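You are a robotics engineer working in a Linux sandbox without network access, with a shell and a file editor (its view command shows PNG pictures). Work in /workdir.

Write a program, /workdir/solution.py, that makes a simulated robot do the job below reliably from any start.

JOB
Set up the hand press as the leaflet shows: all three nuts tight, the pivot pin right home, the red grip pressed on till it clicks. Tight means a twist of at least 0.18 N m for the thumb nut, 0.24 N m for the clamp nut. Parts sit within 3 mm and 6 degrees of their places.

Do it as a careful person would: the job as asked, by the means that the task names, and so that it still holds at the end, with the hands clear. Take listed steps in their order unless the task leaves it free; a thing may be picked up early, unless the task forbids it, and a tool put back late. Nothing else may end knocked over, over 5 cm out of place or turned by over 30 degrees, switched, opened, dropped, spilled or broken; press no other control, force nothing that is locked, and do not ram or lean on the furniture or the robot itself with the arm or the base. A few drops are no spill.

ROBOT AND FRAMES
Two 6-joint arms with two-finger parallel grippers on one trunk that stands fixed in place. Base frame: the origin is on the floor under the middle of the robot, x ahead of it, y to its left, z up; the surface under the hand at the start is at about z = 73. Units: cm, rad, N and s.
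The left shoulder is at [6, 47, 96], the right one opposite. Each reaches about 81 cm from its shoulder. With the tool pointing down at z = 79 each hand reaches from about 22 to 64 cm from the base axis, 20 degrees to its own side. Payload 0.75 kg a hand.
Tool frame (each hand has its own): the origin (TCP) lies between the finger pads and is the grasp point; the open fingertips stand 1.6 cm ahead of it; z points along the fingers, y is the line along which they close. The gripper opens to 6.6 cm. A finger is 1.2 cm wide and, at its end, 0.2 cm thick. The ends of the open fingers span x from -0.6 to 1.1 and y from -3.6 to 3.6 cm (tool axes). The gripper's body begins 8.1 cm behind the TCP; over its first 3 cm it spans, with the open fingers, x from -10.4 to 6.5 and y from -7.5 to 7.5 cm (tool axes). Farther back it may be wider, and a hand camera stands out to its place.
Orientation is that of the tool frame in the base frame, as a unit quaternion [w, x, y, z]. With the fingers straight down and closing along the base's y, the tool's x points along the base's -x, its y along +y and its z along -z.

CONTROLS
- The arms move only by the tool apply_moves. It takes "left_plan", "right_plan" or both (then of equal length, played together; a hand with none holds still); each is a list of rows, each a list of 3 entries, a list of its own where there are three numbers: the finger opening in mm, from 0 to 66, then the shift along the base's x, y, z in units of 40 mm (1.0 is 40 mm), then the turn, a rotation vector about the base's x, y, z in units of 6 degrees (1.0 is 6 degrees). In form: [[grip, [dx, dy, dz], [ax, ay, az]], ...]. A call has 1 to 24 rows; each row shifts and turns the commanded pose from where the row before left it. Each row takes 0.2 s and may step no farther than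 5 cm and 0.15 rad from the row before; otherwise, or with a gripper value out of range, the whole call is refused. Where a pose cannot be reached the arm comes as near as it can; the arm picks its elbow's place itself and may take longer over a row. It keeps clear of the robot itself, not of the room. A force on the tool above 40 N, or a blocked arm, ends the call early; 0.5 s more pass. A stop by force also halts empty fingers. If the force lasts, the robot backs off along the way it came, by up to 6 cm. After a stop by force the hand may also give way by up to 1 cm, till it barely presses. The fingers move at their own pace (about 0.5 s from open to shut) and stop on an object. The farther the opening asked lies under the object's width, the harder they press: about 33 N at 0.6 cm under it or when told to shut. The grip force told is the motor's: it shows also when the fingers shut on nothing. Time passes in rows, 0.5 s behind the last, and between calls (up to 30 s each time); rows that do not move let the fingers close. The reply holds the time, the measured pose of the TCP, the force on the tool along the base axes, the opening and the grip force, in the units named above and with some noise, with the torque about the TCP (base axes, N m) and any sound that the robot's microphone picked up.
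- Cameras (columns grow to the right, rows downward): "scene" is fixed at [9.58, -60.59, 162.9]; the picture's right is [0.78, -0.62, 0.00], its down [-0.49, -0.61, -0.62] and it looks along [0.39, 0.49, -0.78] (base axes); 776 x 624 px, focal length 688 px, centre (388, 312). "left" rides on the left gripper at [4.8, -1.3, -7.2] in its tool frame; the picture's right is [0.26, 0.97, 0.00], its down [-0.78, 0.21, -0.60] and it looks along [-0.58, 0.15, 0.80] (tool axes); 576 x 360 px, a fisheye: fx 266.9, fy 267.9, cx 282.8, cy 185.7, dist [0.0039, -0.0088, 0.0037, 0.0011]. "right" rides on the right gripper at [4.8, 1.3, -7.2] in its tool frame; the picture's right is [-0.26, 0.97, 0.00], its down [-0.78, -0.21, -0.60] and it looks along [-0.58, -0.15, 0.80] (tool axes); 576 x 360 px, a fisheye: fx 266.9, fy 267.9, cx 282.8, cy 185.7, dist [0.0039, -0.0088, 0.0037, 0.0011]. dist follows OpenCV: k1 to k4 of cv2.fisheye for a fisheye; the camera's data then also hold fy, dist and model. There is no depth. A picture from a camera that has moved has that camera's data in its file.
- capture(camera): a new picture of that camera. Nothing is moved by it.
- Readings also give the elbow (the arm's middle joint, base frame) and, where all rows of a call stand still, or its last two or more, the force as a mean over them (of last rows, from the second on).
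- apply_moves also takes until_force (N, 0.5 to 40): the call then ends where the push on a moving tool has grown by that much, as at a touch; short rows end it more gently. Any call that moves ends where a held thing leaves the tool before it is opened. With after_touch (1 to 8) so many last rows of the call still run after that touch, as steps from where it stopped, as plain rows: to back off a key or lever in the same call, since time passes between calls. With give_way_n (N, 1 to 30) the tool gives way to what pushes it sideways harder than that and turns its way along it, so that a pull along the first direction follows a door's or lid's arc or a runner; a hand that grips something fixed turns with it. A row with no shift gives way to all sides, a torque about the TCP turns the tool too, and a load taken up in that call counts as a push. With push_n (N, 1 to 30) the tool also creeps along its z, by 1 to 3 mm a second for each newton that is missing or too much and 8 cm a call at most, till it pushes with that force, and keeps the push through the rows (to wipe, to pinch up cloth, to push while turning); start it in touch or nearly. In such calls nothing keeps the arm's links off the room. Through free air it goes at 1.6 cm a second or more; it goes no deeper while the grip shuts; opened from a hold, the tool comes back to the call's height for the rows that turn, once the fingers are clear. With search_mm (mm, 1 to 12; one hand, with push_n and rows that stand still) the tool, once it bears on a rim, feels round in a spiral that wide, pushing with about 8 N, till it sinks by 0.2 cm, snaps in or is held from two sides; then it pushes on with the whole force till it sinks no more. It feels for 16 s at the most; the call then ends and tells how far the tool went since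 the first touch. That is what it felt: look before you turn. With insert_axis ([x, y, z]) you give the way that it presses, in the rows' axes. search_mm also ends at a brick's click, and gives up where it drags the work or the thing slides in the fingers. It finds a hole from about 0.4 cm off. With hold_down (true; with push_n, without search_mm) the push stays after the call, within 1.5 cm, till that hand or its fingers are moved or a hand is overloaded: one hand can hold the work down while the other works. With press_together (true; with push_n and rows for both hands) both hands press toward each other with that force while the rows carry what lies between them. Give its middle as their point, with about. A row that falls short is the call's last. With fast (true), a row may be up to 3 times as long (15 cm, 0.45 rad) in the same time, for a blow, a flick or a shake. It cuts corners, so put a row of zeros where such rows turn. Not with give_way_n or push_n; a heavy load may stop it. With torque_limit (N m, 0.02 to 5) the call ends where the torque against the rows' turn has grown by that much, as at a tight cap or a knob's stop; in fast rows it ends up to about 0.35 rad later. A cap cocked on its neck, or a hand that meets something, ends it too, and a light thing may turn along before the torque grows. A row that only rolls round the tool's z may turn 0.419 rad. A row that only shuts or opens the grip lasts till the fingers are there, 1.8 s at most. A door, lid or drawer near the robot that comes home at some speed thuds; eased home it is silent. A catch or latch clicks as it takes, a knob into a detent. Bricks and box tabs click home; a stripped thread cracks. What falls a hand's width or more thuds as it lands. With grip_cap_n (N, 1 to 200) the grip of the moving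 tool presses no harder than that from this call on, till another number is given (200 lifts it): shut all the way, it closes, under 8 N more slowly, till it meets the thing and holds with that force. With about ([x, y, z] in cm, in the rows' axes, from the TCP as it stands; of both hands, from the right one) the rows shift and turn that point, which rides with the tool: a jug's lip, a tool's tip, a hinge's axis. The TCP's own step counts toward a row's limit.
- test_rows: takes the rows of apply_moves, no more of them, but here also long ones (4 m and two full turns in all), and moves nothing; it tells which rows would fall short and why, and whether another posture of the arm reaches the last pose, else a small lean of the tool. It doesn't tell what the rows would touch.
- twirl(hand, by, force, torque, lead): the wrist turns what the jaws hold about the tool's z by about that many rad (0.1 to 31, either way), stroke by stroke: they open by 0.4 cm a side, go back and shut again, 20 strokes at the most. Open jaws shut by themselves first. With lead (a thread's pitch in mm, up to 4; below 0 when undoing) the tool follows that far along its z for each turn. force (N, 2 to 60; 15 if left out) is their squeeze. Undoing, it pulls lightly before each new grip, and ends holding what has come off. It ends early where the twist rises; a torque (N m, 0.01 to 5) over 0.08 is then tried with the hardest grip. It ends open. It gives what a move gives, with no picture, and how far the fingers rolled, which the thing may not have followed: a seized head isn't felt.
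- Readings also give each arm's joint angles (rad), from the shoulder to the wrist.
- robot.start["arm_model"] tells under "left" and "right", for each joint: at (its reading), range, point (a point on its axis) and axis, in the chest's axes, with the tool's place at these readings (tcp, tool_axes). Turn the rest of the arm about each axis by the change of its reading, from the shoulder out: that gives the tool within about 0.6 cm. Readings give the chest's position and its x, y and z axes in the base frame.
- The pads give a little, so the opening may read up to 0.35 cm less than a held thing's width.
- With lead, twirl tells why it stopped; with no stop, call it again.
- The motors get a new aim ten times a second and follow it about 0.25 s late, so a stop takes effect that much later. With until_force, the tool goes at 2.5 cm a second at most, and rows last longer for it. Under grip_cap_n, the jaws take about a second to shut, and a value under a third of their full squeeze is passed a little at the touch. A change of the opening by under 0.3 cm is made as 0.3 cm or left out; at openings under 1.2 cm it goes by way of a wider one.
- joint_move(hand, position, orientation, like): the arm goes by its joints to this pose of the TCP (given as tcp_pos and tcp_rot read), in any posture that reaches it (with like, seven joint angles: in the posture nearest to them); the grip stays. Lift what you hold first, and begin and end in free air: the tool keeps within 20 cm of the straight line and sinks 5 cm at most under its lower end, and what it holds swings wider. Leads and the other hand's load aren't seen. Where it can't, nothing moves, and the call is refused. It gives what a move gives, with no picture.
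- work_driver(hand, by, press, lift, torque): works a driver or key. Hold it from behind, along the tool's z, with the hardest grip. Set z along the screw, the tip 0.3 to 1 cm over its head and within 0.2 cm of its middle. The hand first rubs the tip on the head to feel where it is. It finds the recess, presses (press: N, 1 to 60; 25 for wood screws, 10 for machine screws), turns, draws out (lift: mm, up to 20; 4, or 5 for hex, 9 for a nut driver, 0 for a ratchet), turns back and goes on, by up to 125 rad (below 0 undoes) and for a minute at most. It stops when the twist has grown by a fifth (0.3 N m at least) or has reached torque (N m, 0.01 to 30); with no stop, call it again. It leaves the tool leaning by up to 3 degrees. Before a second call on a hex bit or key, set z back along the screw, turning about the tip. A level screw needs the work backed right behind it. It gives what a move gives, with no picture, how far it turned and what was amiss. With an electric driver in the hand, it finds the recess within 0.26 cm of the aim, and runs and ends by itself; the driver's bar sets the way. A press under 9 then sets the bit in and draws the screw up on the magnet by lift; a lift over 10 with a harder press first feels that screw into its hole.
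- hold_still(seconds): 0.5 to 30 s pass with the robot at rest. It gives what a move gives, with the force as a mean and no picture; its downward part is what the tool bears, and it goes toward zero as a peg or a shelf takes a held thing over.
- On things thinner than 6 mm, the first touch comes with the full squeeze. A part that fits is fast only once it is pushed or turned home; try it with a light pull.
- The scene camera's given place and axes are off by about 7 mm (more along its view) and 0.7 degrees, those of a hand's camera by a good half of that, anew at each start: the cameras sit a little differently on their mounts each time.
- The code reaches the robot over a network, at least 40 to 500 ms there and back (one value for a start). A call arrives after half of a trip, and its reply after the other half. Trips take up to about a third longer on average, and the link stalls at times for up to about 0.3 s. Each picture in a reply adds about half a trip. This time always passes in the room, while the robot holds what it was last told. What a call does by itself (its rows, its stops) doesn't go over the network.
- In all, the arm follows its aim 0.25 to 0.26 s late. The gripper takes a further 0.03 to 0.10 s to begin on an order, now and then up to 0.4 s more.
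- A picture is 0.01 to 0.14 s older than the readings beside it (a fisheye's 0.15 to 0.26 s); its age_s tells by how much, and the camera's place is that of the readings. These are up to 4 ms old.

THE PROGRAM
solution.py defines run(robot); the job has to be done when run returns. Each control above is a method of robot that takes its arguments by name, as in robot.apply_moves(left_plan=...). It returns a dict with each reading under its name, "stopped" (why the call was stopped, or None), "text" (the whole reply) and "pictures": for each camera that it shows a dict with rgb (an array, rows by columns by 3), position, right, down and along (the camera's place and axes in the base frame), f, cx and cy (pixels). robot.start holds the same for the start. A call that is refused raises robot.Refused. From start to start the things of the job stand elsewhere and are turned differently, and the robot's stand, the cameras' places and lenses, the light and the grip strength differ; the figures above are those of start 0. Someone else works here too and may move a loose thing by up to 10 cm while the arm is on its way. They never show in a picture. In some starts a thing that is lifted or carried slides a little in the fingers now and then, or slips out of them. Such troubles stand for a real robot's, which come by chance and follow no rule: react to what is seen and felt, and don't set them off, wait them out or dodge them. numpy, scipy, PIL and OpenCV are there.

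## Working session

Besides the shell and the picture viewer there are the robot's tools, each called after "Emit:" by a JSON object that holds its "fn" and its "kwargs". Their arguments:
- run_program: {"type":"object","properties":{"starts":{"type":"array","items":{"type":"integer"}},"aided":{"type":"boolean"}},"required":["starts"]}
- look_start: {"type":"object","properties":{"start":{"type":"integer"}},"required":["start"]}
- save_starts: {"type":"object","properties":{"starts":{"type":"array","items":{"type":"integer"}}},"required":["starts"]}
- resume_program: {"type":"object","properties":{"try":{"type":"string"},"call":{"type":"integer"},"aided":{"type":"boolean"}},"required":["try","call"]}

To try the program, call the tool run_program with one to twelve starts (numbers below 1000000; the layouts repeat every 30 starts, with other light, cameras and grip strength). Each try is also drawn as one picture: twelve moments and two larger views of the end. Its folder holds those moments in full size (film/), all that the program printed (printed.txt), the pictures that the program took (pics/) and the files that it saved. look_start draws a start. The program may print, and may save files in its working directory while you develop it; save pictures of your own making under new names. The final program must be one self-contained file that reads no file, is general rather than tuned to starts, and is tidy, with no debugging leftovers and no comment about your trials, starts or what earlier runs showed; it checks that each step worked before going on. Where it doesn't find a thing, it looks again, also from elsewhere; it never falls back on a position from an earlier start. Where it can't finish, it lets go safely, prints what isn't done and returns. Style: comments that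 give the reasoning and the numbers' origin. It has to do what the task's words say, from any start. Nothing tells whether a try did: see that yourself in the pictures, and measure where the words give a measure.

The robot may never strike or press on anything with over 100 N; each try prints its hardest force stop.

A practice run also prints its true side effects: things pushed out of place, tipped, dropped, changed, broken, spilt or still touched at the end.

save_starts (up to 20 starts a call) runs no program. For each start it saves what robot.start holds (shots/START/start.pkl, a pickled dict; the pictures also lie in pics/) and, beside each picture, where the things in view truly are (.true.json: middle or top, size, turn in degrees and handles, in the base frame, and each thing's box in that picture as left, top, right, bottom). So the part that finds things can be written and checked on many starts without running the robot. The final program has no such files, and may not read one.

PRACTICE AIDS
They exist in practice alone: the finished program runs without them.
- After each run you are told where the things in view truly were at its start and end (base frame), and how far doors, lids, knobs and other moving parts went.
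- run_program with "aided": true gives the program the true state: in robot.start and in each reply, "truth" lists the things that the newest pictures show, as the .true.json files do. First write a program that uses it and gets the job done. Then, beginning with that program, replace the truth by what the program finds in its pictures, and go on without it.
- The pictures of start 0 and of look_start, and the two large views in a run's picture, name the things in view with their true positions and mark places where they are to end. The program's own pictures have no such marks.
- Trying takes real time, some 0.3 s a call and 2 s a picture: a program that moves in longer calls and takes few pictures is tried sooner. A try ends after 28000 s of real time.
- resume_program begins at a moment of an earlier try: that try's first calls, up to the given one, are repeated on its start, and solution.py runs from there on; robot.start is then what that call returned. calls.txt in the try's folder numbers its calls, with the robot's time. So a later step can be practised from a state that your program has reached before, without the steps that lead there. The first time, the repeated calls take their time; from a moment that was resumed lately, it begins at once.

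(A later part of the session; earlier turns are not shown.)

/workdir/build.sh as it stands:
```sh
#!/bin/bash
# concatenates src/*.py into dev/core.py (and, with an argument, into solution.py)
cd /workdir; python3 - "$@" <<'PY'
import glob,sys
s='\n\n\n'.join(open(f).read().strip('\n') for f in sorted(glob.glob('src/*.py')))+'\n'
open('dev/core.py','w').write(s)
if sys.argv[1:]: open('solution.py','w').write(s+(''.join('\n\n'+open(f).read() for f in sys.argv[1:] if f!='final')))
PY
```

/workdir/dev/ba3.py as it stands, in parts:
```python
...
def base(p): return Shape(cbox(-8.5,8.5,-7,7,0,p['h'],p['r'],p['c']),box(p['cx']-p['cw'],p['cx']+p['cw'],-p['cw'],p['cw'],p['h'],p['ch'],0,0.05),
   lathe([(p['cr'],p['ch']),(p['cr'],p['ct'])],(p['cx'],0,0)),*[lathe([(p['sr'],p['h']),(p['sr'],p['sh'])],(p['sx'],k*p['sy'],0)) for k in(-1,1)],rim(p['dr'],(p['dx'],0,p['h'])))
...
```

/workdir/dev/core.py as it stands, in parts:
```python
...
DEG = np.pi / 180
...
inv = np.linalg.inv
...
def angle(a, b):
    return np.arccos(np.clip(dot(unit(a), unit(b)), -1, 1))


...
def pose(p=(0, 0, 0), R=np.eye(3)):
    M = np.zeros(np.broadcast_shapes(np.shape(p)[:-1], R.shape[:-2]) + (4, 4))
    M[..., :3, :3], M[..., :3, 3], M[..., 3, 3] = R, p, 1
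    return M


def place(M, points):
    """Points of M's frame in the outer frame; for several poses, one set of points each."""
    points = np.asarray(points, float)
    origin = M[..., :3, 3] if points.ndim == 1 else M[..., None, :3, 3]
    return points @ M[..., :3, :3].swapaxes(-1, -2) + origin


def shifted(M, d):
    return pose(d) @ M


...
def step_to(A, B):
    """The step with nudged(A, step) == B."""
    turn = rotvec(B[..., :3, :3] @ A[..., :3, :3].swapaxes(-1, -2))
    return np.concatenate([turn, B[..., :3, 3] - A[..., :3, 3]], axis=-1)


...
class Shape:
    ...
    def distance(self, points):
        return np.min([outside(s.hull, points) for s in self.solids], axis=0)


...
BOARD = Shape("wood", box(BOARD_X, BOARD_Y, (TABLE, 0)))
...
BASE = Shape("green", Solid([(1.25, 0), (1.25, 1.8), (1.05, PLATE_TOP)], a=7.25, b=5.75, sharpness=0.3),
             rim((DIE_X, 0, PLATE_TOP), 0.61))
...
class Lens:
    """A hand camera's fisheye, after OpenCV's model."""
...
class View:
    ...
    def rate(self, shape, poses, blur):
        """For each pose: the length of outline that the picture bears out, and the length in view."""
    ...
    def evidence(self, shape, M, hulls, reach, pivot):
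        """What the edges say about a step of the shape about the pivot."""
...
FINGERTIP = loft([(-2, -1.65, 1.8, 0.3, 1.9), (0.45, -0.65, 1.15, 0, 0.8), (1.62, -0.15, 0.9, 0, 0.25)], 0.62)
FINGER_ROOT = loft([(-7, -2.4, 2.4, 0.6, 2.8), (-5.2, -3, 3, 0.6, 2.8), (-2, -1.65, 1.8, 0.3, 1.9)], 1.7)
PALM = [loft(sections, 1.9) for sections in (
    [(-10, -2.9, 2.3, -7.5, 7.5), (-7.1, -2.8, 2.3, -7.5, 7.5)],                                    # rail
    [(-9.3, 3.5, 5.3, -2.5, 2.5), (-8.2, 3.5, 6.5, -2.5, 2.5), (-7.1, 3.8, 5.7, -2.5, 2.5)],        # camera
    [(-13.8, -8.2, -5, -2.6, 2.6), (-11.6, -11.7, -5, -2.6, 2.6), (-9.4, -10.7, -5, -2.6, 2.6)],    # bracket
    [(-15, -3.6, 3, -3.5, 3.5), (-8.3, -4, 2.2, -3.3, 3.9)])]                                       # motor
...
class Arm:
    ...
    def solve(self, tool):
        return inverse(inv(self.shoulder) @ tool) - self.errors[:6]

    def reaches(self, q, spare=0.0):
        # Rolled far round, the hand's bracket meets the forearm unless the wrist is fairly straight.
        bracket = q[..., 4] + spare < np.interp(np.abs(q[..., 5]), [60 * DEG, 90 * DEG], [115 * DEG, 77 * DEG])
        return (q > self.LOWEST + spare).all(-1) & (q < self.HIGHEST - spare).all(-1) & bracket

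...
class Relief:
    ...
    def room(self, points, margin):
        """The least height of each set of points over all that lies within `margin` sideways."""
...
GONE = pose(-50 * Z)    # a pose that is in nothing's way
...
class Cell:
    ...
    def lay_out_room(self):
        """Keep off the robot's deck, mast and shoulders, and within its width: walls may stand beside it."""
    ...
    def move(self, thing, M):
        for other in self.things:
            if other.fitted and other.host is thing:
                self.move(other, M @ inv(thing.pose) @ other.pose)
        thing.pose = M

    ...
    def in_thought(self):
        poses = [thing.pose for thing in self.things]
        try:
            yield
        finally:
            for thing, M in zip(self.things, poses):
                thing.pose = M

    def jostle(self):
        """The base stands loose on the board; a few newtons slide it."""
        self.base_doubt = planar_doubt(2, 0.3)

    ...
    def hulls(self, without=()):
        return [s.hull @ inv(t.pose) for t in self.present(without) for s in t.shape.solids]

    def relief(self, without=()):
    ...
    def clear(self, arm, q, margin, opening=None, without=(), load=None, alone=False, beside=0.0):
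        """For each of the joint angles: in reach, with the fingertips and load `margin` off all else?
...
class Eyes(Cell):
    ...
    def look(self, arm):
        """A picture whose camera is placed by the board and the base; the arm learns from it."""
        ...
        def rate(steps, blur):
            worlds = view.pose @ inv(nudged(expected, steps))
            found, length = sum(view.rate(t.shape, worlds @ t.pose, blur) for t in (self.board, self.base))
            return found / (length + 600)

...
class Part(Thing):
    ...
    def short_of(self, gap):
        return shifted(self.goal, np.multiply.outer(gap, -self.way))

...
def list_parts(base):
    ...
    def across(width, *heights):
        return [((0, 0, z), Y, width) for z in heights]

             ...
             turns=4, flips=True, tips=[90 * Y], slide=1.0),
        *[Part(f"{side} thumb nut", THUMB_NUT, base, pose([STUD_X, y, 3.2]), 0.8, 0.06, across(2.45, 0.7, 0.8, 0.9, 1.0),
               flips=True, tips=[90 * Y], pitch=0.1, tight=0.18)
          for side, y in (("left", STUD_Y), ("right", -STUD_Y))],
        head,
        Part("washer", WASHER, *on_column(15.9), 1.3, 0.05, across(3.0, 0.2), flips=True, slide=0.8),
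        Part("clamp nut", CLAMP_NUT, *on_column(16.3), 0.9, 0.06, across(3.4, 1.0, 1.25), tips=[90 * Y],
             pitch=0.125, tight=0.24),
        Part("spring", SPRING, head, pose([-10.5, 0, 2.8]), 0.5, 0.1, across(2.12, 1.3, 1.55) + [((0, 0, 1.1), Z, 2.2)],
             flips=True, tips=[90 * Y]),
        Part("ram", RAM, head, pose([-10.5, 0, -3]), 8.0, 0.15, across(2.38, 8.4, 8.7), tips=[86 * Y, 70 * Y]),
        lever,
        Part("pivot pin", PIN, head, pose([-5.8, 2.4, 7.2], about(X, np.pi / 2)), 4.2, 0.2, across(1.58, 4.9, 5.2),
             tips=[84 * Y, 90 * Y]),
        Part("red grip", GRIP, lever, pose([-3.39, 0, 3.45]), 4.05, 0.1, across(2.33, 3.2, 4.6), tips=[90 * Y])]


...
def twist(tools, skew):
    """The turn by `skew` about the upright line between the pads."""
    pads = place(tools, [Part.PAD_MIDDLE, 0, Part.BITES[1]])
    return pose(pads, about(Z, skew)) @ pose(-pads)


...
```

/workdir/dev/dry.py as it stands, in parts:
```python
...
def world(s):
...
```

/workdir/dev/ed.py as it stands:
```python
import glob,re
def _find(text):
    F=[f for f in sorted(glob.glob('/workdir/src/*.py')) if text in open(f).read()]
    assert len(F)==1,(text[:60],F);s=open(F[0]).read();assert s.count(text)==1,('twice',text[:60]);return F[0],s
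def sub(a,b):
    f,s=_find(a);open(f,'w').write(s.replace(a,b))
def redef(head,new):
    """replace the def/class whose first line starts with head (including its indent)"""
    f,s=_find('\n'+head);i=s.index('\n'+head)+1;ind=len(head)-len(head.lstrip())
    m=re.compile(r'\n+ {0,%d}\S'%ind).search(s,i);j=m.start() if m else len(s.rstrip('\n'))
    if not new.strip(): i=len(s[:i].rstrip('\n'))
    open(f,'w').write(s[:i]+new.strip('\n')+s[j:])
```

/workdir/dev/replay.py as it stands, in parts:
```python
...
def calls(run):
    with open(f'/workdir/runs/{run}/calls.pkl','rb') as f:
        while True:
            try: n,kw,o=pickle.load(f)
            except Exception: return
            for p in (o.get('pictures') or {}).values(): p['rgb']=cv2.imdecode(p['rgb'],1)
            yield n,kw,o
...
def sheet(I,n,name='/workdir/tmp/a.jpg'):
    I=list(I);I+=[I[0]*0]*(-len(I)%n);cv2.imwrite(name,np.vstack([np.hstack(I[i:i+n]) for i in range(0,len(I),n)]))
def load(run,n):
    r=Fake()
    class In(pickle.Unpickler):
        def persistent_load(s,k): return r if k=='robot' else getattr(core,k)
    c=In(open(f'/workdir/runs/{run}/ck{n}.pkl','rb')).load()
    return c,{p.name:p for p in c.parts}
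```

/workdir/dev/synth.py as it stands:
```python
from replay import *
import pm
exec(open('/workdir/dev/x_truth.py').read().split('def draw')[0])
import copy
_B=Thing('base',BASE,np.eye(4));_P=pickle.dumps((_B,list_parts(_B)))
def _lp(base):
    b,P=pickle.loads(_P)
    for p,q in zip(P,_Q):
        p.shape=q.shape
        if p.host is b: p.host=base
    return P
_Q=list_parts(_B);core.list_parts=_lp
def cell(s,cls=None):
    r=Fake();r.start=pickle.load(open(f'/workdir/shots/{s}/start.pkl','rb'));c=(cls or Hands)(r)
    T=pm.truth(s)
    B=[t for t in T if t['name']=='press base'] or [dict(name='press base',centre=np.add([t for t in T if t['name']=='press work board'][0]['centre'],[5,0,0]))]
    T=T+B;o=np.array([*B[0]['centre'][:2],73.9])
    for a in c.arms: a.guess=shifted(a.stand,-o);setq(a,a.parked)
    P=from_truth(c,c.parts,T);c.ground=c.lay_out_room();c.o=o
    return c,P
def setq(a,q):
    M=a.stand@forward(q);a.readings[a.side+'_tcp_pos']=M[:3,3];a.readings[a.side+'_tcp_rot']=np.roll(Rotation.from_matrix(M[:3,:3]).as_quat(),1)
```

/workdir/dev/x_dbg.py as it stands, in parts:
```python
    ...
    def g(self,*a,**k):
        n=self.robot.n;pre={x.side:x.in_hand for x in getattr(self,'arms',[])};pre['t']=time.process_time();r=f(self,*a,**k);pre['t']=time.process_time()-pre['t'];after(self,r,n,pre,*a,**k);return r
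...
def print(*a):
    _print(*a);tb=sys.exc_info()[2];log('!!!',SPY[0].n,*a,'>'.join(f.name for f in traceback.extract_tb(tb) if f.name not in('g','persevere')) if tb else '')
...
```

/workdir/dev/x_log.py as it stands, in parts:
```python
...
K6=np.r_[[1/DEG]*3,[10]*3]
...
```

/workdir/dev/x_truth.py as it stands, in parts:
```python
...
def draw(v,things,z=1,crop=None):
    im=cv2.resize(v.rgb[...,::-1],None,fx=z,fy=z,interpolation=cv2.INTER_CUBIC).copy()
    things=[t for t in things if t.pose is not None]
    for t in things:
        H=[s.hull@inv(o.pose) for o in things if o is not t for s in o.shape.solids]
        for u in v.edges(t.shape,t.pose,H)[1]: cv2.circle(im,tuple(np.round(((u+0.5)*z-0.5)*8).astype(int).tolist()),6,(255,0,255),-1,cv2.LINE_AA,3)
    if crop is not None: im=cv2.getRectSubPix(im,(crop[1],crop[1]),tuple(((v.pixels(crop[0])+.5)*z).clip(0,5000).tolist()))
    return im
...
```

View /workdir/tmp/a.jpg

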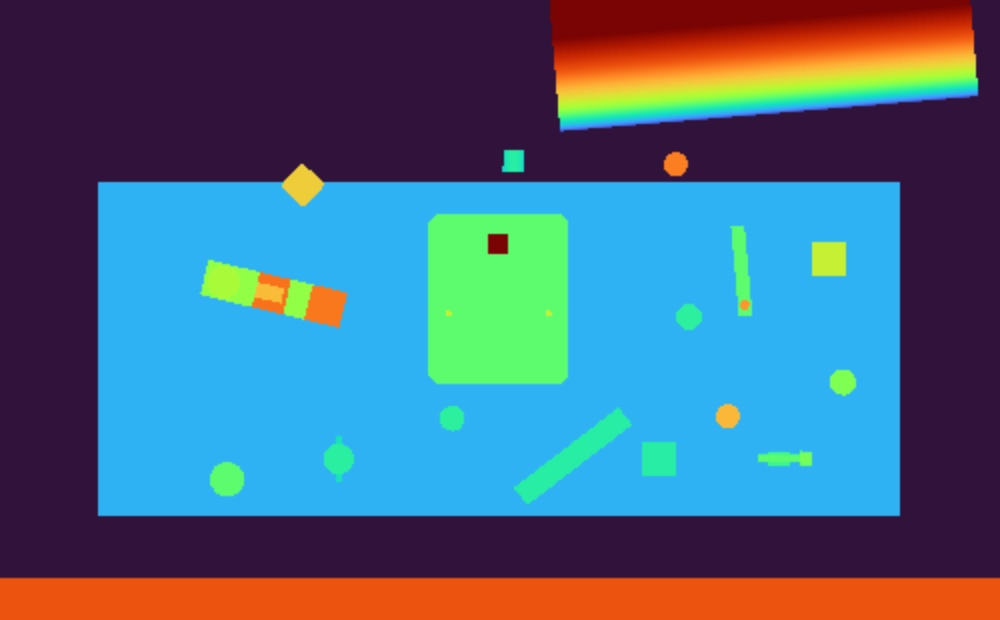

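```bash
cd /workdir && cat > /tmp/t.py <<'EOF'
from why import *
c,P=world(15);p=P['spring']
for tag,M in(('gone',GONE),('+y',pose(5.6*Y)),('-y',pose(-5.6*Y)),('home',np.eye(4))):
  with c.in_thought():
    c.move(c.base,M)
    print(tag,[(round(l[0]/DEG),l[1],np.isfinite(c.rate(p,p.pose[None],c.LIFT,leeway=l)[0][0]).sum(1).tolist()) for l in itertools.product(np.array([12,-12,24,-24,36,-36,45,-45])*DEG,(2.2,3.2))])
a=c.arms[1]
for sk in (36,-36):
  in_part=p.symmetries[:,None]@p.grasps;T=(p.pose@in_part).reshape(-1,4,4);T=T[(T[:,2,2]<.1)&(np.abs(T[:,2,1])<.15)];T=twist(T,sk*DEG)@T
  q=a.solve(T);g=a.reaches(q,.5*DEG);print(sk,len(T),g.sum(),(q[g]/DEG)[::max(1,g.sum()//6)].round())
EOF
./py /tmp/t.py
```

```text
gone [(12, 2.2, [0, 0]), (12, 3.2, [0, 0]), (-12, 2.2, [1, 0]), (-12, 3.2, [0, 0]), (24, 2.2, [0, 0]), (24, 3.2, [0, 0]), (-24, 2.2, [2, 0]), (-24, 3.2, [0, 0]), (36, 2.2, [0, 0]), (36, 3.2, [0, 0]), (-36, 2.2, [0, 0]), (-36, 3.2, [0, 0]), (45, 2.2, [0, 0]), (45, 3.2, [0, 0]), (-45, 2.2, [0, 0]), (-45, 3.2, [0, 0])]
+y [(12, 2.2, [0, 0]), (12, 3.2, [0, 0]), (-12, 2.2, [0, 0]), (-12, 3.2, [0, 0]), (24, 2.2, [0, 0]), (24, 3.2, [0, 0]), (-24, 2.2, [0, 0]), (-24, 3.2, [0, 0]), (36, 2.2, [0, 0]), (36, 3.2, [0, 0]), (-36, 2.2, [0, 0]), (-36, 3.2, [0, 0]), (45, 2.2, [0, 0]), (45, 3.2, [0, 0]), (-45, 2.2, [0, 0]), (-45, 3.2, [0, 0])]
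-y [(12, 2.2, [0, 0]), (12, 3.2, [0, 0]), (-12, 2.2, [0, 0]), (-12, 3.2, [0, 0]), (24, 2.2, [0, 0]), (24, 3.2, [0, 0]), (-24, 2.2, [0, 0]), (-24, 3.2, [0, 0]), (36, 2.2, [0, 0]), (36, 3.2, [0, 0]), (-36, 2.2, [0, 0]), (-36, 3.2, [0, 0]), (45, 2.2, [0, 0]), (45, 3.2, [0, 0]), (-45, 2.2, [0, 0]), (-45, 3.2, [0, 0])]
home [(12, 2.2, [0, 0]), (12, 3.2, [0, 0]), (-12, 2.2, [0, 0]), (-12, 3.2, [0, 0]), (24, 2.2, [0, 0]), (24, 3.2, [0, 0]), (-24, 2.2, [0, 0]), (-24, 3.2, [0, 0]), (36, 2.2, [0, 0]), (36, 3.2, [0, 0]), (-36, 2.2, [0, 0]), (-36, 3.2, [0, 0]), (45, 2.2, [0, 0]), (45, 3.2, [0, 0]), (-45, 2.2, [0, 0]), (-45, 3.2, [0, 0])]
36 7584 66 [[  44.   69.   59. -151.   17.  155.]
 [  44.   68.   50.  -25.   15. -150.]
 [  45.   68.   62. -152.   18.  -23.]
 [  45.   68.   64. -153.   20.  -22.]
 [  45.   67.   64. -153.   20.  -22.]
 [  45.   68.   61. -151.   18.  156.]]
-36 7584 816 [[  39.   69.   48.   35.   19.  137.]
 [  39.   69.   48.   35.   19.  137.]
 [  39.   69.   48.   35.   19.  137.]
 [  39.   69.   56.  108.   14. -115.]
 [  39.   69.   56.  108.   14. -115.]
 [  39.   69.   56.  108.   14. -115.]]
```

```bash
cd /workdir && cat > /tmp/t.py <<'EOF'
from why import *
c,P=world(15);p=P['spring']
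c.move(c.base,GONE)
for a,sk in ((c.arms[1],36),(c.arms[1],24),(c.arms[1],-36),(c.arms[0],-36),(c.arms[0],-24),(c.arms[0],36)):
  in_part=p.symmetries[:,None]@p.grasps;W=np.tile(p.widths,len(p.symmetries));T=(p.pose@in_part).reshape(-1,4,4);k=(T[:,2,2]<.1)&(np.abs(T[:,2,1])<.15);T,W=T[k],W[k];T=twist(T,sk*DEG)@T
  q=a.solve(T);g=a.reaches(q,.5*DEG);o=[g.sum()]
  g&=a.reaches(a.solve(shifted(T,3*Z)),DEG);o.append(g.sum())
  for gape in (2.2,3.2):
    h=g.copy()
    for side in(1,-1):
        f=inv(p.pose)@T[h]@pose(np.outer(W[h]+gape,Y*side/2));h[h]=p.shape.distance(place(f,FINGERTIP*[1,side,1])).min(1)>.3
    o.append(h.sum())
    R=c.relief([p]);fr=T[h]@pose(np.outer(W[h]+gape,Y/2))
    if h.any(): o.append([np.round(R.room(place(F,P_),m).max(),2) for F,P_,m in((fr,FINGERTIP,.2),(fr,FINGER_ROOT,.6),(T[h],np.vstack(PALM),.6))])
    h[h]=c.clear(a,q[h],.2,W[h]+gape,[p],alone=True);o.append(h.sum())
  print(a.side,sk,o,sorted(set((angle(T[g][:,:3,2],-Z)/DEG/6).round()*6)))
EOF
./py /tmp/t.py | sed 's/np\.[a-z0-9]*//g;s/[()]//g'
```

```text
right 36 [66, 54, 40, [0.39, 1.86, 2.67], 0, 54, [0.39, 1.86, 2.67], 0] [42.0, 48.0, 66.0, 72.0]
right 24 [31, 31, 31, [0.35, 1.16, 1.67], 0, 31, [0.37, 1.16, 1.67], 0] [48.0, 54.0, 60.0, 66.0]
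right -36 [816, 816, 816, [0.39, 2.03, 2.34], 0, 816, [0.39, 2.03, 2.34], 0] [42.0, 48.0, 54.0, 60.0, 66.0, 72.0]
left -36 [114, 96, 72, [0.38, 2.71, 3.65], 0, 96, [0.38, 2.71, 3.65], 0] [36.0, 42.0, 48.0, 66.0, 72.0, 78.0]
left -24 [137, 137, 137, [0.38, 2.28, 2.67], 2, 137, [0.38, 2.28, 2.67], 0] [36.0, 42.0, 48.0, 54.0, 60.0, 66.0, 72.0]
left 36 [1296, 1296, 1296, [0.4, 2.61, 3.33], 0, 1296, [0.4, 2.61, 3.33], 0] [36.0, 42.0, 48.0, 54.0, 60.0, 66.0, 72.0, 78.0]
```

```bash
cd /workdir && cat > /tmp/e1.py <<'EOF'
from ed import *
sub("""0.5, 0.1, across(2.12, 1.3, 1.55) + [((0, 0, 1.1), Z, 2.2)],
             flips=True""","""0.5, 0.1,
             across(2.12, 1.3, 1.55) + [((x, 0, 1.1), Z, 2.2) for x in (0, 0.85)], flips=True""")
EOF
PYTHONPATH=dev python3 /tmp/e1.py; ./build.sh; (timeout 500 ./py dry.py 15:col:spring 11:col:spring 20:col:spring &  timeout 500 ./py dry.py 25:col:spring 28:col:spring 10:col:spring 22:col:spring; wait)
```

```text
25 t201 cpu35 column  drag[-5.  5.] spring:r drag[0. 0.] 33s
15 t204 cpu38 column  drag[-2. -4.] spring:l(24,1.4) drag[0. 0.] 36s
28 t59 cpu7 
11 t67 cpu9 
10 t55 cpu10 
20 t62 cpu9 
22 t58 cpu10 
```

```bash
cd /workdir && grep -v CHECKPOINT runs/040_start77/log.txt | cut -c1-170 | sed -n '1,200p' | grep -n -A42 'screw_on left' | cut -d- -f2- ; cat dev/tr2.py
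```

```text
30:===== screw_on left thumb nut t 967 cpu 239
400 plan right final 2.45 tilts [42.0 42.0] cpu 1
423 measured 0.82 0.81 part 0.84 [-0.9 -0.9 0.9 -0.0 0.6 -0.5]
432 feed 9 [-0.4 0.1 0.3 -0.2 0.3 -0.1] J3 58 F [6.5 8.2 -1.7]
444 examine 0.80 0.82 part 0.83 [5.9 0.2 1.1] T[0.0 -0.0 -0.0] t0 base [0.3 -0.7 -0.6]
590 examine 0.80 0.83 part 0.86 [2.1 0.3 1.0] T[-0.0 -0.1 -0.0] t0 base [0.3 -0.5 -0.4]
   TEXT 649 stopped in row 14 (left hand): the held thing left the tool; the commanded pose is now the measured one
   TEXT 661 stopped in row 5 (left hand): the held thing left the tool; the commanded pose is now the measured one
   TEXT 676 stopped in row 7 (left hand): the held thing left the tool; the commanded pose is now the measured one
684 examine 0.77 0.80 part 0.73 [0.1 0.0 0.7] T[0.0 0.0 -0.0] t0 base [0.3 -0.9 -0.1]
724 twist l [10  7 15 19 17 13 27 52] base [0.4 -1.0 0.8]
740 twist l [22 16 20 26 35] base [0.4 -0.9 1.0]
===== screw_on right thumb nut t 1553 cpu 255
741 plan left final 2.45 tilts [30.0 30.0] cpu 1
762 measured 0.83 0.81 part 0.86 [0.5 -0.5 -0.0 -0.1 0.7 0.4]
766 feed 4 [-0.0 0.1 -0.4 -0.5 0.0 0.0] J3 38 F [-0.2 -1.1 5.1]
777 examine 0.91 0.86 part 0.81 [6.1 0.0 0.6] T[-0.0 -0.0 -0.1] t0 base [0.2 -1.0 0.4]
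905 examine 0.83 0.85 part 0.74 [2.1 0.2 1.4] T[-0.0 -0.0 0.0] t0 base [0.2 -1.2 0.2]
   TEXT 977 stopped in row 11 (right hand): the held thing left the tool; the commanded pose is now the measured one
985 examine 0.88 0.84 part 0.80 [-0.1 0.0 0.6] T[0.0 -0.0 -0.0] t0 base [0.1 -1.1 0.2]
1016 twist r [ 4  3  1 24 29] base [0.1 -1.4 -0.1]
1030 twist r [27 24 10 11 13 43] base [0.0 -1.3 0.1]
===== tighten left thumb nut t 2098 cpu 271
1066 twist l [25 16 10  7 37 43] base [0.2 -1.3 0.9]
1085 twist l [20 17 13 13 36 37] base [-0.0 -1.2 0.3]
===== fit head t 2163 cpu 272
1086 plan left final 3.6 tilts [48.0 48.0] cpu 0
1113 measured 0.87 0.92 part 0.73 [-0.4 0.3 0.3 0.0 1.1 0.4]
1129 feed 16 [0.1 -0.2 -0.4 0.9 -1.6 0.6] J3 64 F [-0.8 -1.5 -0.4]
1143 feed 13 [0.2 -0.6 -0.3 1.4 -1.6 2.2] J3 70 F [-9.0 11.8 6.1]
1149 examine 0.84 0.82 part 0.69 [-0.2 0.2 0.6] T[0.1 -0.0 -0.1] t1 base [-0.1 -0.9 0.3]
===== fit washer t 2256 cpu 278
1149 plan left final 3.0 tilts [30.5 36.0] cpu 0
!!! 1151 Setback: the washer is no longer where it was. fit>fetch>close_on>confirm
1158 survey 2 cpu 2
1158 recognise 0 cpu 1 washer [-16.0 16.0 1.1] t4 T[0.0 0.0 -0.1] t0
1158 plan left final 3.0 tilts [31.8 36.0] cpu 0
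1179 measured 0.87 0.77 part 0.79 [0.1 -2.6 -0.1 -0.6 0.7 1.5]
1186 feed 7 [0.3 -0.1 -0.0 0.8 -0.7 0.6] J3 52 F [2.5 -3.4 4.3]
1190 feed 2 [0.3 -0.1 -0.0 1.1 -0.6 0.6] J3 52 F [3.8 -3.5 4.0]
1197 examine 0.80 0.76 part 0.74 [0.7 0.6 0.7] T[-0.0 -0.0 -0.1] t1 base [0.1 -1.2 0.4]
===== screw_on clamp nut t 2345 cpu 286
1197 plan left final 3.4 tilts [36.0 36.0] cpu 0
from replay import *
run,s,a,b,n0=sys.argv[1],sys.argv[2],int(sys.argv[3]),int(sys.argv[4]),int(sys.argv[5]) if sys.argv[5:] else 0
t=0
for i,(n,kw,o) in enumerate(calls(run),n0):
    if a<=i<=b and n!='capture':
        q=inverse(inv(pose([6,47 if s=='left' else -47,96]))@pose(o[s+'_tcp_pos'],Rotation.from_quat(np.roll(o[s+'_tcp_rot'],-1)).as_matrix()))
        P=kw.get(s+'_plan',[]);print(i,n[:5],len(P),'%.1f'%(o['time_s']-t),'d',(sum(np.array(r[1]) for r in P)*4).round(1) if P else '','q',(q/DEG).round(1),'p',np.round(o[s+'_tcp_pos'],1),'F',o[s+'_wrist_force'],o[s+'_gripper_width'],(o['stopped'] or '')[:16])
    t=o.get('time_s',t)
```

```bash
cd /workdir && grep -v CHECKPOINT runs/040_start77/log.txt | cut -c1-150 | grep -A22 'screw_on clamp';  grep ===== runs/040_start77/log.txt | head -5; ./py tr2.py 040_start77 left 470 492 | cut -c1-150; ./py tr2.py 040_start77 left 636 664 | cut -c1-150
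```

```text
===== screw_on clamp nut t 2345 cpu 286
1197 plan left final 3.4 tilts [36.0 36.0] cpu 0
1226 measured 0.82 0.89 part 0.70 [0.1 0.1 -1.2 1.5 0.5 1.8]
1231 feed 5 [-0.2 -0.3 -0.1 0.1 0.4 0.3] J3 40 F [2.1 -3.5 7.3]
1240 examine 0.82 0.83 part 0.63 [7.9 0.6 2.1] T[0.0 -0.1 -0.1] t0 base [-0.1 -1.0 0.2]
   TEXT 1332 stopped in row 6 (left hand): the held thing left the tool; the commanded pose is now the measured one
   TEXT 1341 stopped in row 23 (left hand): the held thing left the tool; the commanded pose is now the measured one
   TEXT 1348 stopped in row 23 (left hand): the held thing left the tool; the commanded pose is now the measured one
1356 examine 0.84 0.77 part 0.69 [4.2 0.2 1.9] T[0.0 -0.0 -0.0] t0 base [-0.0 -1.0 0.0]
   TEXT 1418 stopped in row 4 (left hand): the held thing left the tool; the commanded pose is now the measured one
   TEXT 1447 stopped in row 24 (left hand): the held thing left the tool; the commanded pose is now the measured one
   TEXT 1466 stopped in row 23 (left hand): the held thing left the tool; the commanded pose is now the measured one
   TEXT 1486 stopped in row 24 (left hand): the held thing left the tool; the commanded pose is now the measured one
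1494 examine 0.83 0.78 part 0.65 [0.7 0.3 1.5] T[0.0 -0.0 -0.1] t0 base [0.2 -1.2 1.0]
   TEXT 1507 stopped in row 3 (left hand): the held thing left the tool; the commanded pose is now the measured one
1538 examine 0.58 0.73 part 0.61 [0.3 5.8 2.5] T[0.0 0.0 -0.0] t0 base [-0.4 -1.5 2.0]
!!! 1538 Setback: the clamp nut isn't in its place. screw_on>run_down>examine>examine
1539 plan left final 3.4 tilts [43.1 42.0] cpu 0
   TEXT 1558 stops so far: 1, the hardest at 40 N | stopped in row 2 (left hand): the force on the tool passed its limit at 40 N (the readings are fro
   TEXT 1559 stops so far: 1, the hardest at 40 N
   TEXT 1560 stops so far: 2, the hardest at 40 N | stopped in row 2 (left hand): the force on the tool passed its limit at 40 N (the readings are fro
   TEXT 1561 stops so far: 2, the hardest at 40 N
   TEXT 1562 stops so far: 2, the hardest at 40 N
===== take_stock t 0 cpu 4
===== fit fence t 711 cpu 223
===== fit die t 815 cpu 228
===== fit spacer t 880 cpu 233
===== screw_on left thumb nut t 967 cpu 239
470 apply 15 3.7 d [1.  0.4 0.6] q [-41.3  40.2  87.   -9.2  21.7  15. ] p [48.9  7.7 79.9] F [-7.2, 3.3, 2.3] 2.48 
471 apply 14 4.0 d [0.4 0.  0.3] q [-32.2  56.5  53.8 -33.1  69.2 100.8] p [49.4  7.7 80. ] F [-13.6, 6.0, 0.6] 2.52 
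472 apply 2 1.2 d [0. 0. 0.] q [-31.9  56.6  53.7 -33.   69.3 101.2] p [49.6  7.9 80. ] F [-7.7, 4.2, 1.6] 3.51 
473 apply 15 3.7 d [-0.4 -0.3  2.2] q [-41.   39.6  86.9  -9.4  22.3  15.6] p [49.1  7.9 80.4] F [11.5, -8.5, -6.4] 3.51 
474 apply 14 3.4 d [-0.8 -0.4 -2.4] q [-51.2  47.9  69.8  32.2  51.8 -79.7] p [48.6  7.4 80.2] F [-8.0, 12.2, 2.6] 3.51 
476 apply 1 1.2 d [ 0. -0.  0.] q [-51.2  48.   69.7  32.2  51.8 -79.8] p [48.6  7.4 80.2] F [-9.1, 11.9, 1.7] 3.51 
477 apply 1 0.8 d [-0.2  0.2 -0.7] q [-51.4  48.4  69.7  32.8  51.7 -80.6] p [48.6  7.4 79.8] F [2.7, -2.1, 3.9] 3.51 
478 apply 1 0.8 d [-0.1 -0.1 -0. ] q [-51.5  48.4  69.9  32.8  51.6 -80.6] p [48.4  7.3 79.8] F [-1.9, 2.8, 2.7] 3.51 
479 apply 1 0.9 d [ 0.  -0.  -0.2] q [-51.5  48.6  70.   32.9  51.5 -80.8] p [48.4  7.3 79.5] F [-2.4, 3.1, 4.0] 3.51 
480 apply 2 1.8 d [0. 0. 0.] q [-51.7  48.7  69.9  33.   51.6 -80.9] p [48.3  7.2 79.5] F [-4.9, 6.8, 3.4] 2.48 
481 apply 15 3.7 d [1.  0.4 0.8] q [-41.3  40.4  86.4  -8.7  22.6  14.3] p [48.9  7.7 79.9] F [-13.4, 9.6, 3.1] 2.41 
482 apply 14 3.4 d [0.4 0.1 0.3] q [-32.2  56.6  53.6 -33.   69.5 100.6] p [49.3  7.6 80.1] F [-15.7, 7.8, 0.7] 2.41 
483 apply 2 1.2 d [0. 0. 0.] q [-32.1  56.8  53.  -32.9  70.  100.9] p [49.5  7.7 80.1] F [-1.0, 0.2, 1.6] 3.51 
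484 apply 15 3.7 d [-0.4 -0.3  2.2] q [-41.2  39.8  86.5  -9.1  22.8  15. ] p [49.   7.7 80.4] F [11.7, -8.2, -4.9] 3.51 
485 apply 14 3.6 d [-0.8 -0.3 -2.4] q [-51.4  48.1  69.6  32.2  51.9 -80.2] p [48.5  7.2 80.2] F [-9.6, 13.2, 2.3] 3.51 
487 apply 1 1.1 d [-0.2  0.3 -0.8] q [-51.5  48.2  70.   32.7  51.4 -80.4] p [48.4  7.3 79.9] F [2.7, -2.4, 4.3] 3.51 
488 apply 1 0.8 d [ 0.  -0.  -0.2] q [-51.5  48.4  70.1  33.   51.3 -80.7] p [48.4  7.3 79.7] F [1.5, -1.8, 3.4] 3.51 
489 apply 1 0.9 d [ 0.  -0.  -0.2] q [-51.5  48.6  70.2  33.1  50.9 -81. ] p [48.4  7.3 79.4] F [1.3, -2.9, 4.3] 3.51 
490 apply 2 1.6 d [0. 0. 0.] q [-51.6  48.7  70.3  33.5  50.8 -81.4] p [48.4  7.2 79.4] F [-1.1, 1.5, 4.8] 2.48 
491 apply 15 3.6 d [1.  0.4 1. ] q [-41.2  40.4  86.8  -9.5  22.2  15.4] p [48.9  7.8 79.8] F [-10.4, 7.7, 1.3] 2.48 
492 apply 14 3.5 d [0.4 0.1 0.3] q [-32.2  56.8  53.7 -33.1  69.2 100.7] p [49.3  7.7 79.8] F [-16.0, 7.8, -1.7] 2.52 
636 apply 14 3.5 d [0.4 0.1 0.3] q [-32.1  56.6  54.1 -33.2  68.8 101. ] p [49.4  7.8 79.8] F [-15.3, 8.0, 0.0] 2.41 
637 apply 2 1.2 d [0. 0. 0.] q [-32.1  56.8  53.7 -33.1  69.3 101.6] p [49.4  7.7 79.8] F [-9.5, 5.1, 1.8] 3.51 
638 apply 15 3.6 d [-0.4 -0.4  2.2] q [-41.2  40.1  87.   -9.7  22.   15.6] p [48.9  7.7 80. ] F [10.5, -8.7, -5.0] 3.51 
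639 apply 14 3.5 d [-0.8 -0.3 -2.4] q [-51.5  48.4  69.8  32.7  51.8 -80.6] p [48.4  7.3 79.8] F [-8.8, 12.0, 3.0] 3.51 
641 apply 1 1.0 d [ 0.2 -0.1 -0.3] q [-51.5  48.7  69.7  33.1  51.2 -81.3] p [48.5  7.1 79.6] F [-4.7, 6.3, 3.8] 3.51 
642 apply 1 0.9 d [-0.   0.1 -0.3] q [-51.6  48.9  69.7  33.5  50.6 -81.7] p [48.6  7.  79.5] F [0.6, -1.2, 4.2] 3.51 
643 apply 1 0.8 d [-0.1  0.2 -0. ] q [-51.6  48.9  69.9  33.2  50.9 -81.5] p [48.5  7.1 79.4] F [-2.4, 2.4, 1.9] 3.51 
644 apply 1 0.8 d [-0.   0.1 -0. ] q [-51.6  48.9  69.9  33.3  50.8 -81.5] p [48.5  7.1 79.3] F [1.7, -2.4, 2.5] 3.51 
645 apply 1 0.9 d [ 0.   0.1 -0. ] q [-51.5  48.9  69.9  33.1  50.8 -81.2] p [48.5  7.1 79.3] F [1.4, -1.9, 1.7] 3.51 
646 apply 1 0.8 d [-0.   0.1 -0. ] q [-51.5  49.   70.3  33.1  50.9 -81.3] p [48.4  7.4 79.1] F [3.7, -5.8, 0.7] 3.51 
647 apply 2 1.8 d [0. 0. 0.] q [-51.7  48.9  70.9  33.7  50.1 -81.7] p [48.2  7.2 78.9] F [6.4, -9.7, 1.6] 2.44 
648 apply 15 3.9 d [0.6 0.8 0.4] q [-41.3  39.9  88.1  -9.1  21.2  15.1] p [48.6  8.  79.6] F [-10.9, 7.6, 3.8] 2.41 
649 apply 14 4.2 d [ 0.5 -0.1  0.4] q [-31.4  56.1  54.2 -33.1  69.5 101.4] p [49.7  8.3 80.3] F [-4.6, 2.5, 1.6] 1.96 stopped in row 1
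650 apply 2 1.2 d [0. 0. 0.] q [-31.3  55.9  54.6 -33.3  69.3 101.6] p [49.8  8.4 80.3] F [2.3, -0.9, -0.3] 3.51 
651 apply 15 3.9 d [-0.  -0.5  2.3] q [-41.2  39.2  85.9  -4.2  23.7  11.4] p [49.6  8.  81.2] F [11.4, -8.9, -5.9] 3.51 
652 apply 14 3.4 d [-0.7 -0.4 -2.3] q [-51.   49.   66.   31.6  56.  -77. ] p [49.2  7.5 81. ] F [-9.6, 12.4, 1.5] 3.51 
654 apply 2 1.4 d [-0.2 -0.2 -0.7] q [-51.2  49.1  67.5  32.7  53.3 -79.3] p [49.1  7.2 80.3] F [2.3, -3.9, 2.6] 3.51 
655 apply 2 1.0 d [-0.3  0.  -0.6] q [-51.5  49.2  68.5  33.3  52.4 -80.4] p [48.8  7.2 79.8] F [2.3, -4.1, 2.9] 3.51 
656 apply 1 0.9 d [-0.2  0.1 -0.4] q [-51.5  49.2  68.9  33.4  52.3 -80.7] p [48.6  7.3 79.6] F [2.6, -3.2, 3.3] 3.51 
657 apply 1 0.8 d [-0.1  0.  -0.3] q [-51.7  49.2  69.3  33.5  51.8 -81.3] p [48.5  7.2 79.4] F [1.9, -1.6, 3.8] 3.51 
658 apply 1 0.8 d [-0.  -0.  -0.2] q [-51.6  49.4  69.4  33.5  51.7 -81.5] p [48.5  7.3 79.2] F [2.5, -2.6, 2.8] 3.51 
659 apply 1 0.9 d [-0.  -0.  -0.1] q [-51.7  49.5  69.6  33.7  51.5 -81.7] p [48.4  7.3 79. ] F [-0.8, 1.5, 4.3] 3.51 
660 apply 2 1.6 d [0. 0. 0.] q [-51.7  49.6  69.6  33.8  51.1 -81.6] p [48.4  7.2 78.8] F [-5.8, 8.0, 3.0] 2.44 
661 apply 15 2.1 d [0.4 1.1 2.2] q [-49.2  41.8  81.6  31.7  37.2 -61.1] p [48.1  7.9 80.5] F [-2.3, 2.3, -0.4] 0.63 stopped in row 5
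662 apply 2 2.0 d [0. 0. 0.] q [-49.3  41.8  81.6  32.2  37.2 -61.7] p [48.1  7.9 80.5] F [1.3, -1.3, -0.2] 3.59 
663 apply 23 5.3 d [1.1 0.5 1.9] q [-34.4  42.9  79.  -35.4  41.5  71.7] p [48.9  8.3 81. ] F [12.5, -6.9, -5.3] 3.59 
664 apply 22 5.0 d [-1.1 -0.9 -2.2] q [-51.6  45.9  73.1  34.4  49.6 -82.9] p [48.2  7.5 80.8] F [-8.2, 12.3, 2.4] 3.59 
```

```bash
cd /workdir && ls runs/040_start77/ck* && cat > /tmp/t.py <<'EOF'
from synth import *
def setup(run,ck,s):
    o,_=load(run,ck);c,P=cell(s,Job)
    for a,b in zip(c.things,o.things): a.pose,a.fitted=b.pose,b.fitted
    for a,b in zip(c.arms,o.arms): a.guess,a.errors,a.covariance,a.sightings,a.disagreements,a.lens=b.guess,b.errors,b.covariance,b.sightings,b.disagreements,Lens(next(calls(run))[2]['pictures'][a.side])
    c.ground=c.lay_out_room();return c,P
if __name__=='__main__':
  c,P=setup('040_start77',1197,17);n=P['clamp nut'];n.pose,n.fitted=n.short_of(.3),True;I=[]
  for i,(name,kw,o) in enumerate(calls('040_start77')):
    if name!='capture': c.readings.update(o)
    elif 1440<i<1545:
        c.robot.out=o;c.jostle();v=c.look(c.arms[kw['camera']=='right'])
        e=v.evidence(BASE,c.base.pose,c.hulls([c.base]),2,0*Z);b=v.evidence(BOARD,np.eye(4),c.hulls([c.board]),2,0*Z)
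        print(i,'%.2f base %.2f/%.0f board %.2f/%.0f'%(v.support,e.support,e.expected,b.support,b.expected),(step_to(np.eye(4),c.base.pose)*K6)[2:5]);I.append(draw(v,c.things))
  sheet([I[0]]+I[-5:],3)
EOF
cp /tmp/t.py dev/t_base.py; ./py t_base.py
```

```text
runs/040_start77/ck0.pkl
runs/040_start77/ck1031.pkl
runs/040_start77/ck1086.pkl
runs/040_start77/ck1149.pkl
runs/040_start77/ck1197.pkl
runs/040_start77/ck1811.pkl
runs/040_start77/ck224.pkl
runs/040_start77/ck294.pkl
runs/040_start77/ck337.pkl
runs/040_start77/ck400.pkl
runs/040_start77/ck741.pkl
1450 0.88 base 0.00/0 board 0.88/38 [ 0.06 -1.17  0.43]
1459 0.90 base 0.00/0 board 0.90/39 [ 0.06 -1.17  0.43]
1469 0.90 base 0.00/0 board 0.90/36 [ 0.06 -1.17  0.43]
1479 0.90 base 0.00/0 board 0.90/36 [ 0.06 -1.17  0.43]
1492 0.83 base 0.76/36 board 0.91/72 [ 0.3  -1.03  0.8 ]
1494 0.77 base 0.75/129 board 0.87/21 [ 0.2  -1.45  1.36]
1497 0.90 base 0.00/0 board 0.90/37 [ 0.2  -1.45  1.36]
1511 0.59 base 0.00/0 board 0.58/34 [ 0.2  -1.45  1.36]
1523 0.61 base 0.00/0 board 0.60/37 [ 0.2  -1.45  1.36]
1536 0.58 base 0.14/88 board 0.86/96 [-0.55 -1.62  2.25]
1538 0.72 base 0.27/26 board 0.91/75 [-0.15 -1.92  2.14]
1542 0.82 base 0.00/0 board 0.90/51 [-0.15 -1.92  2.14]
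```

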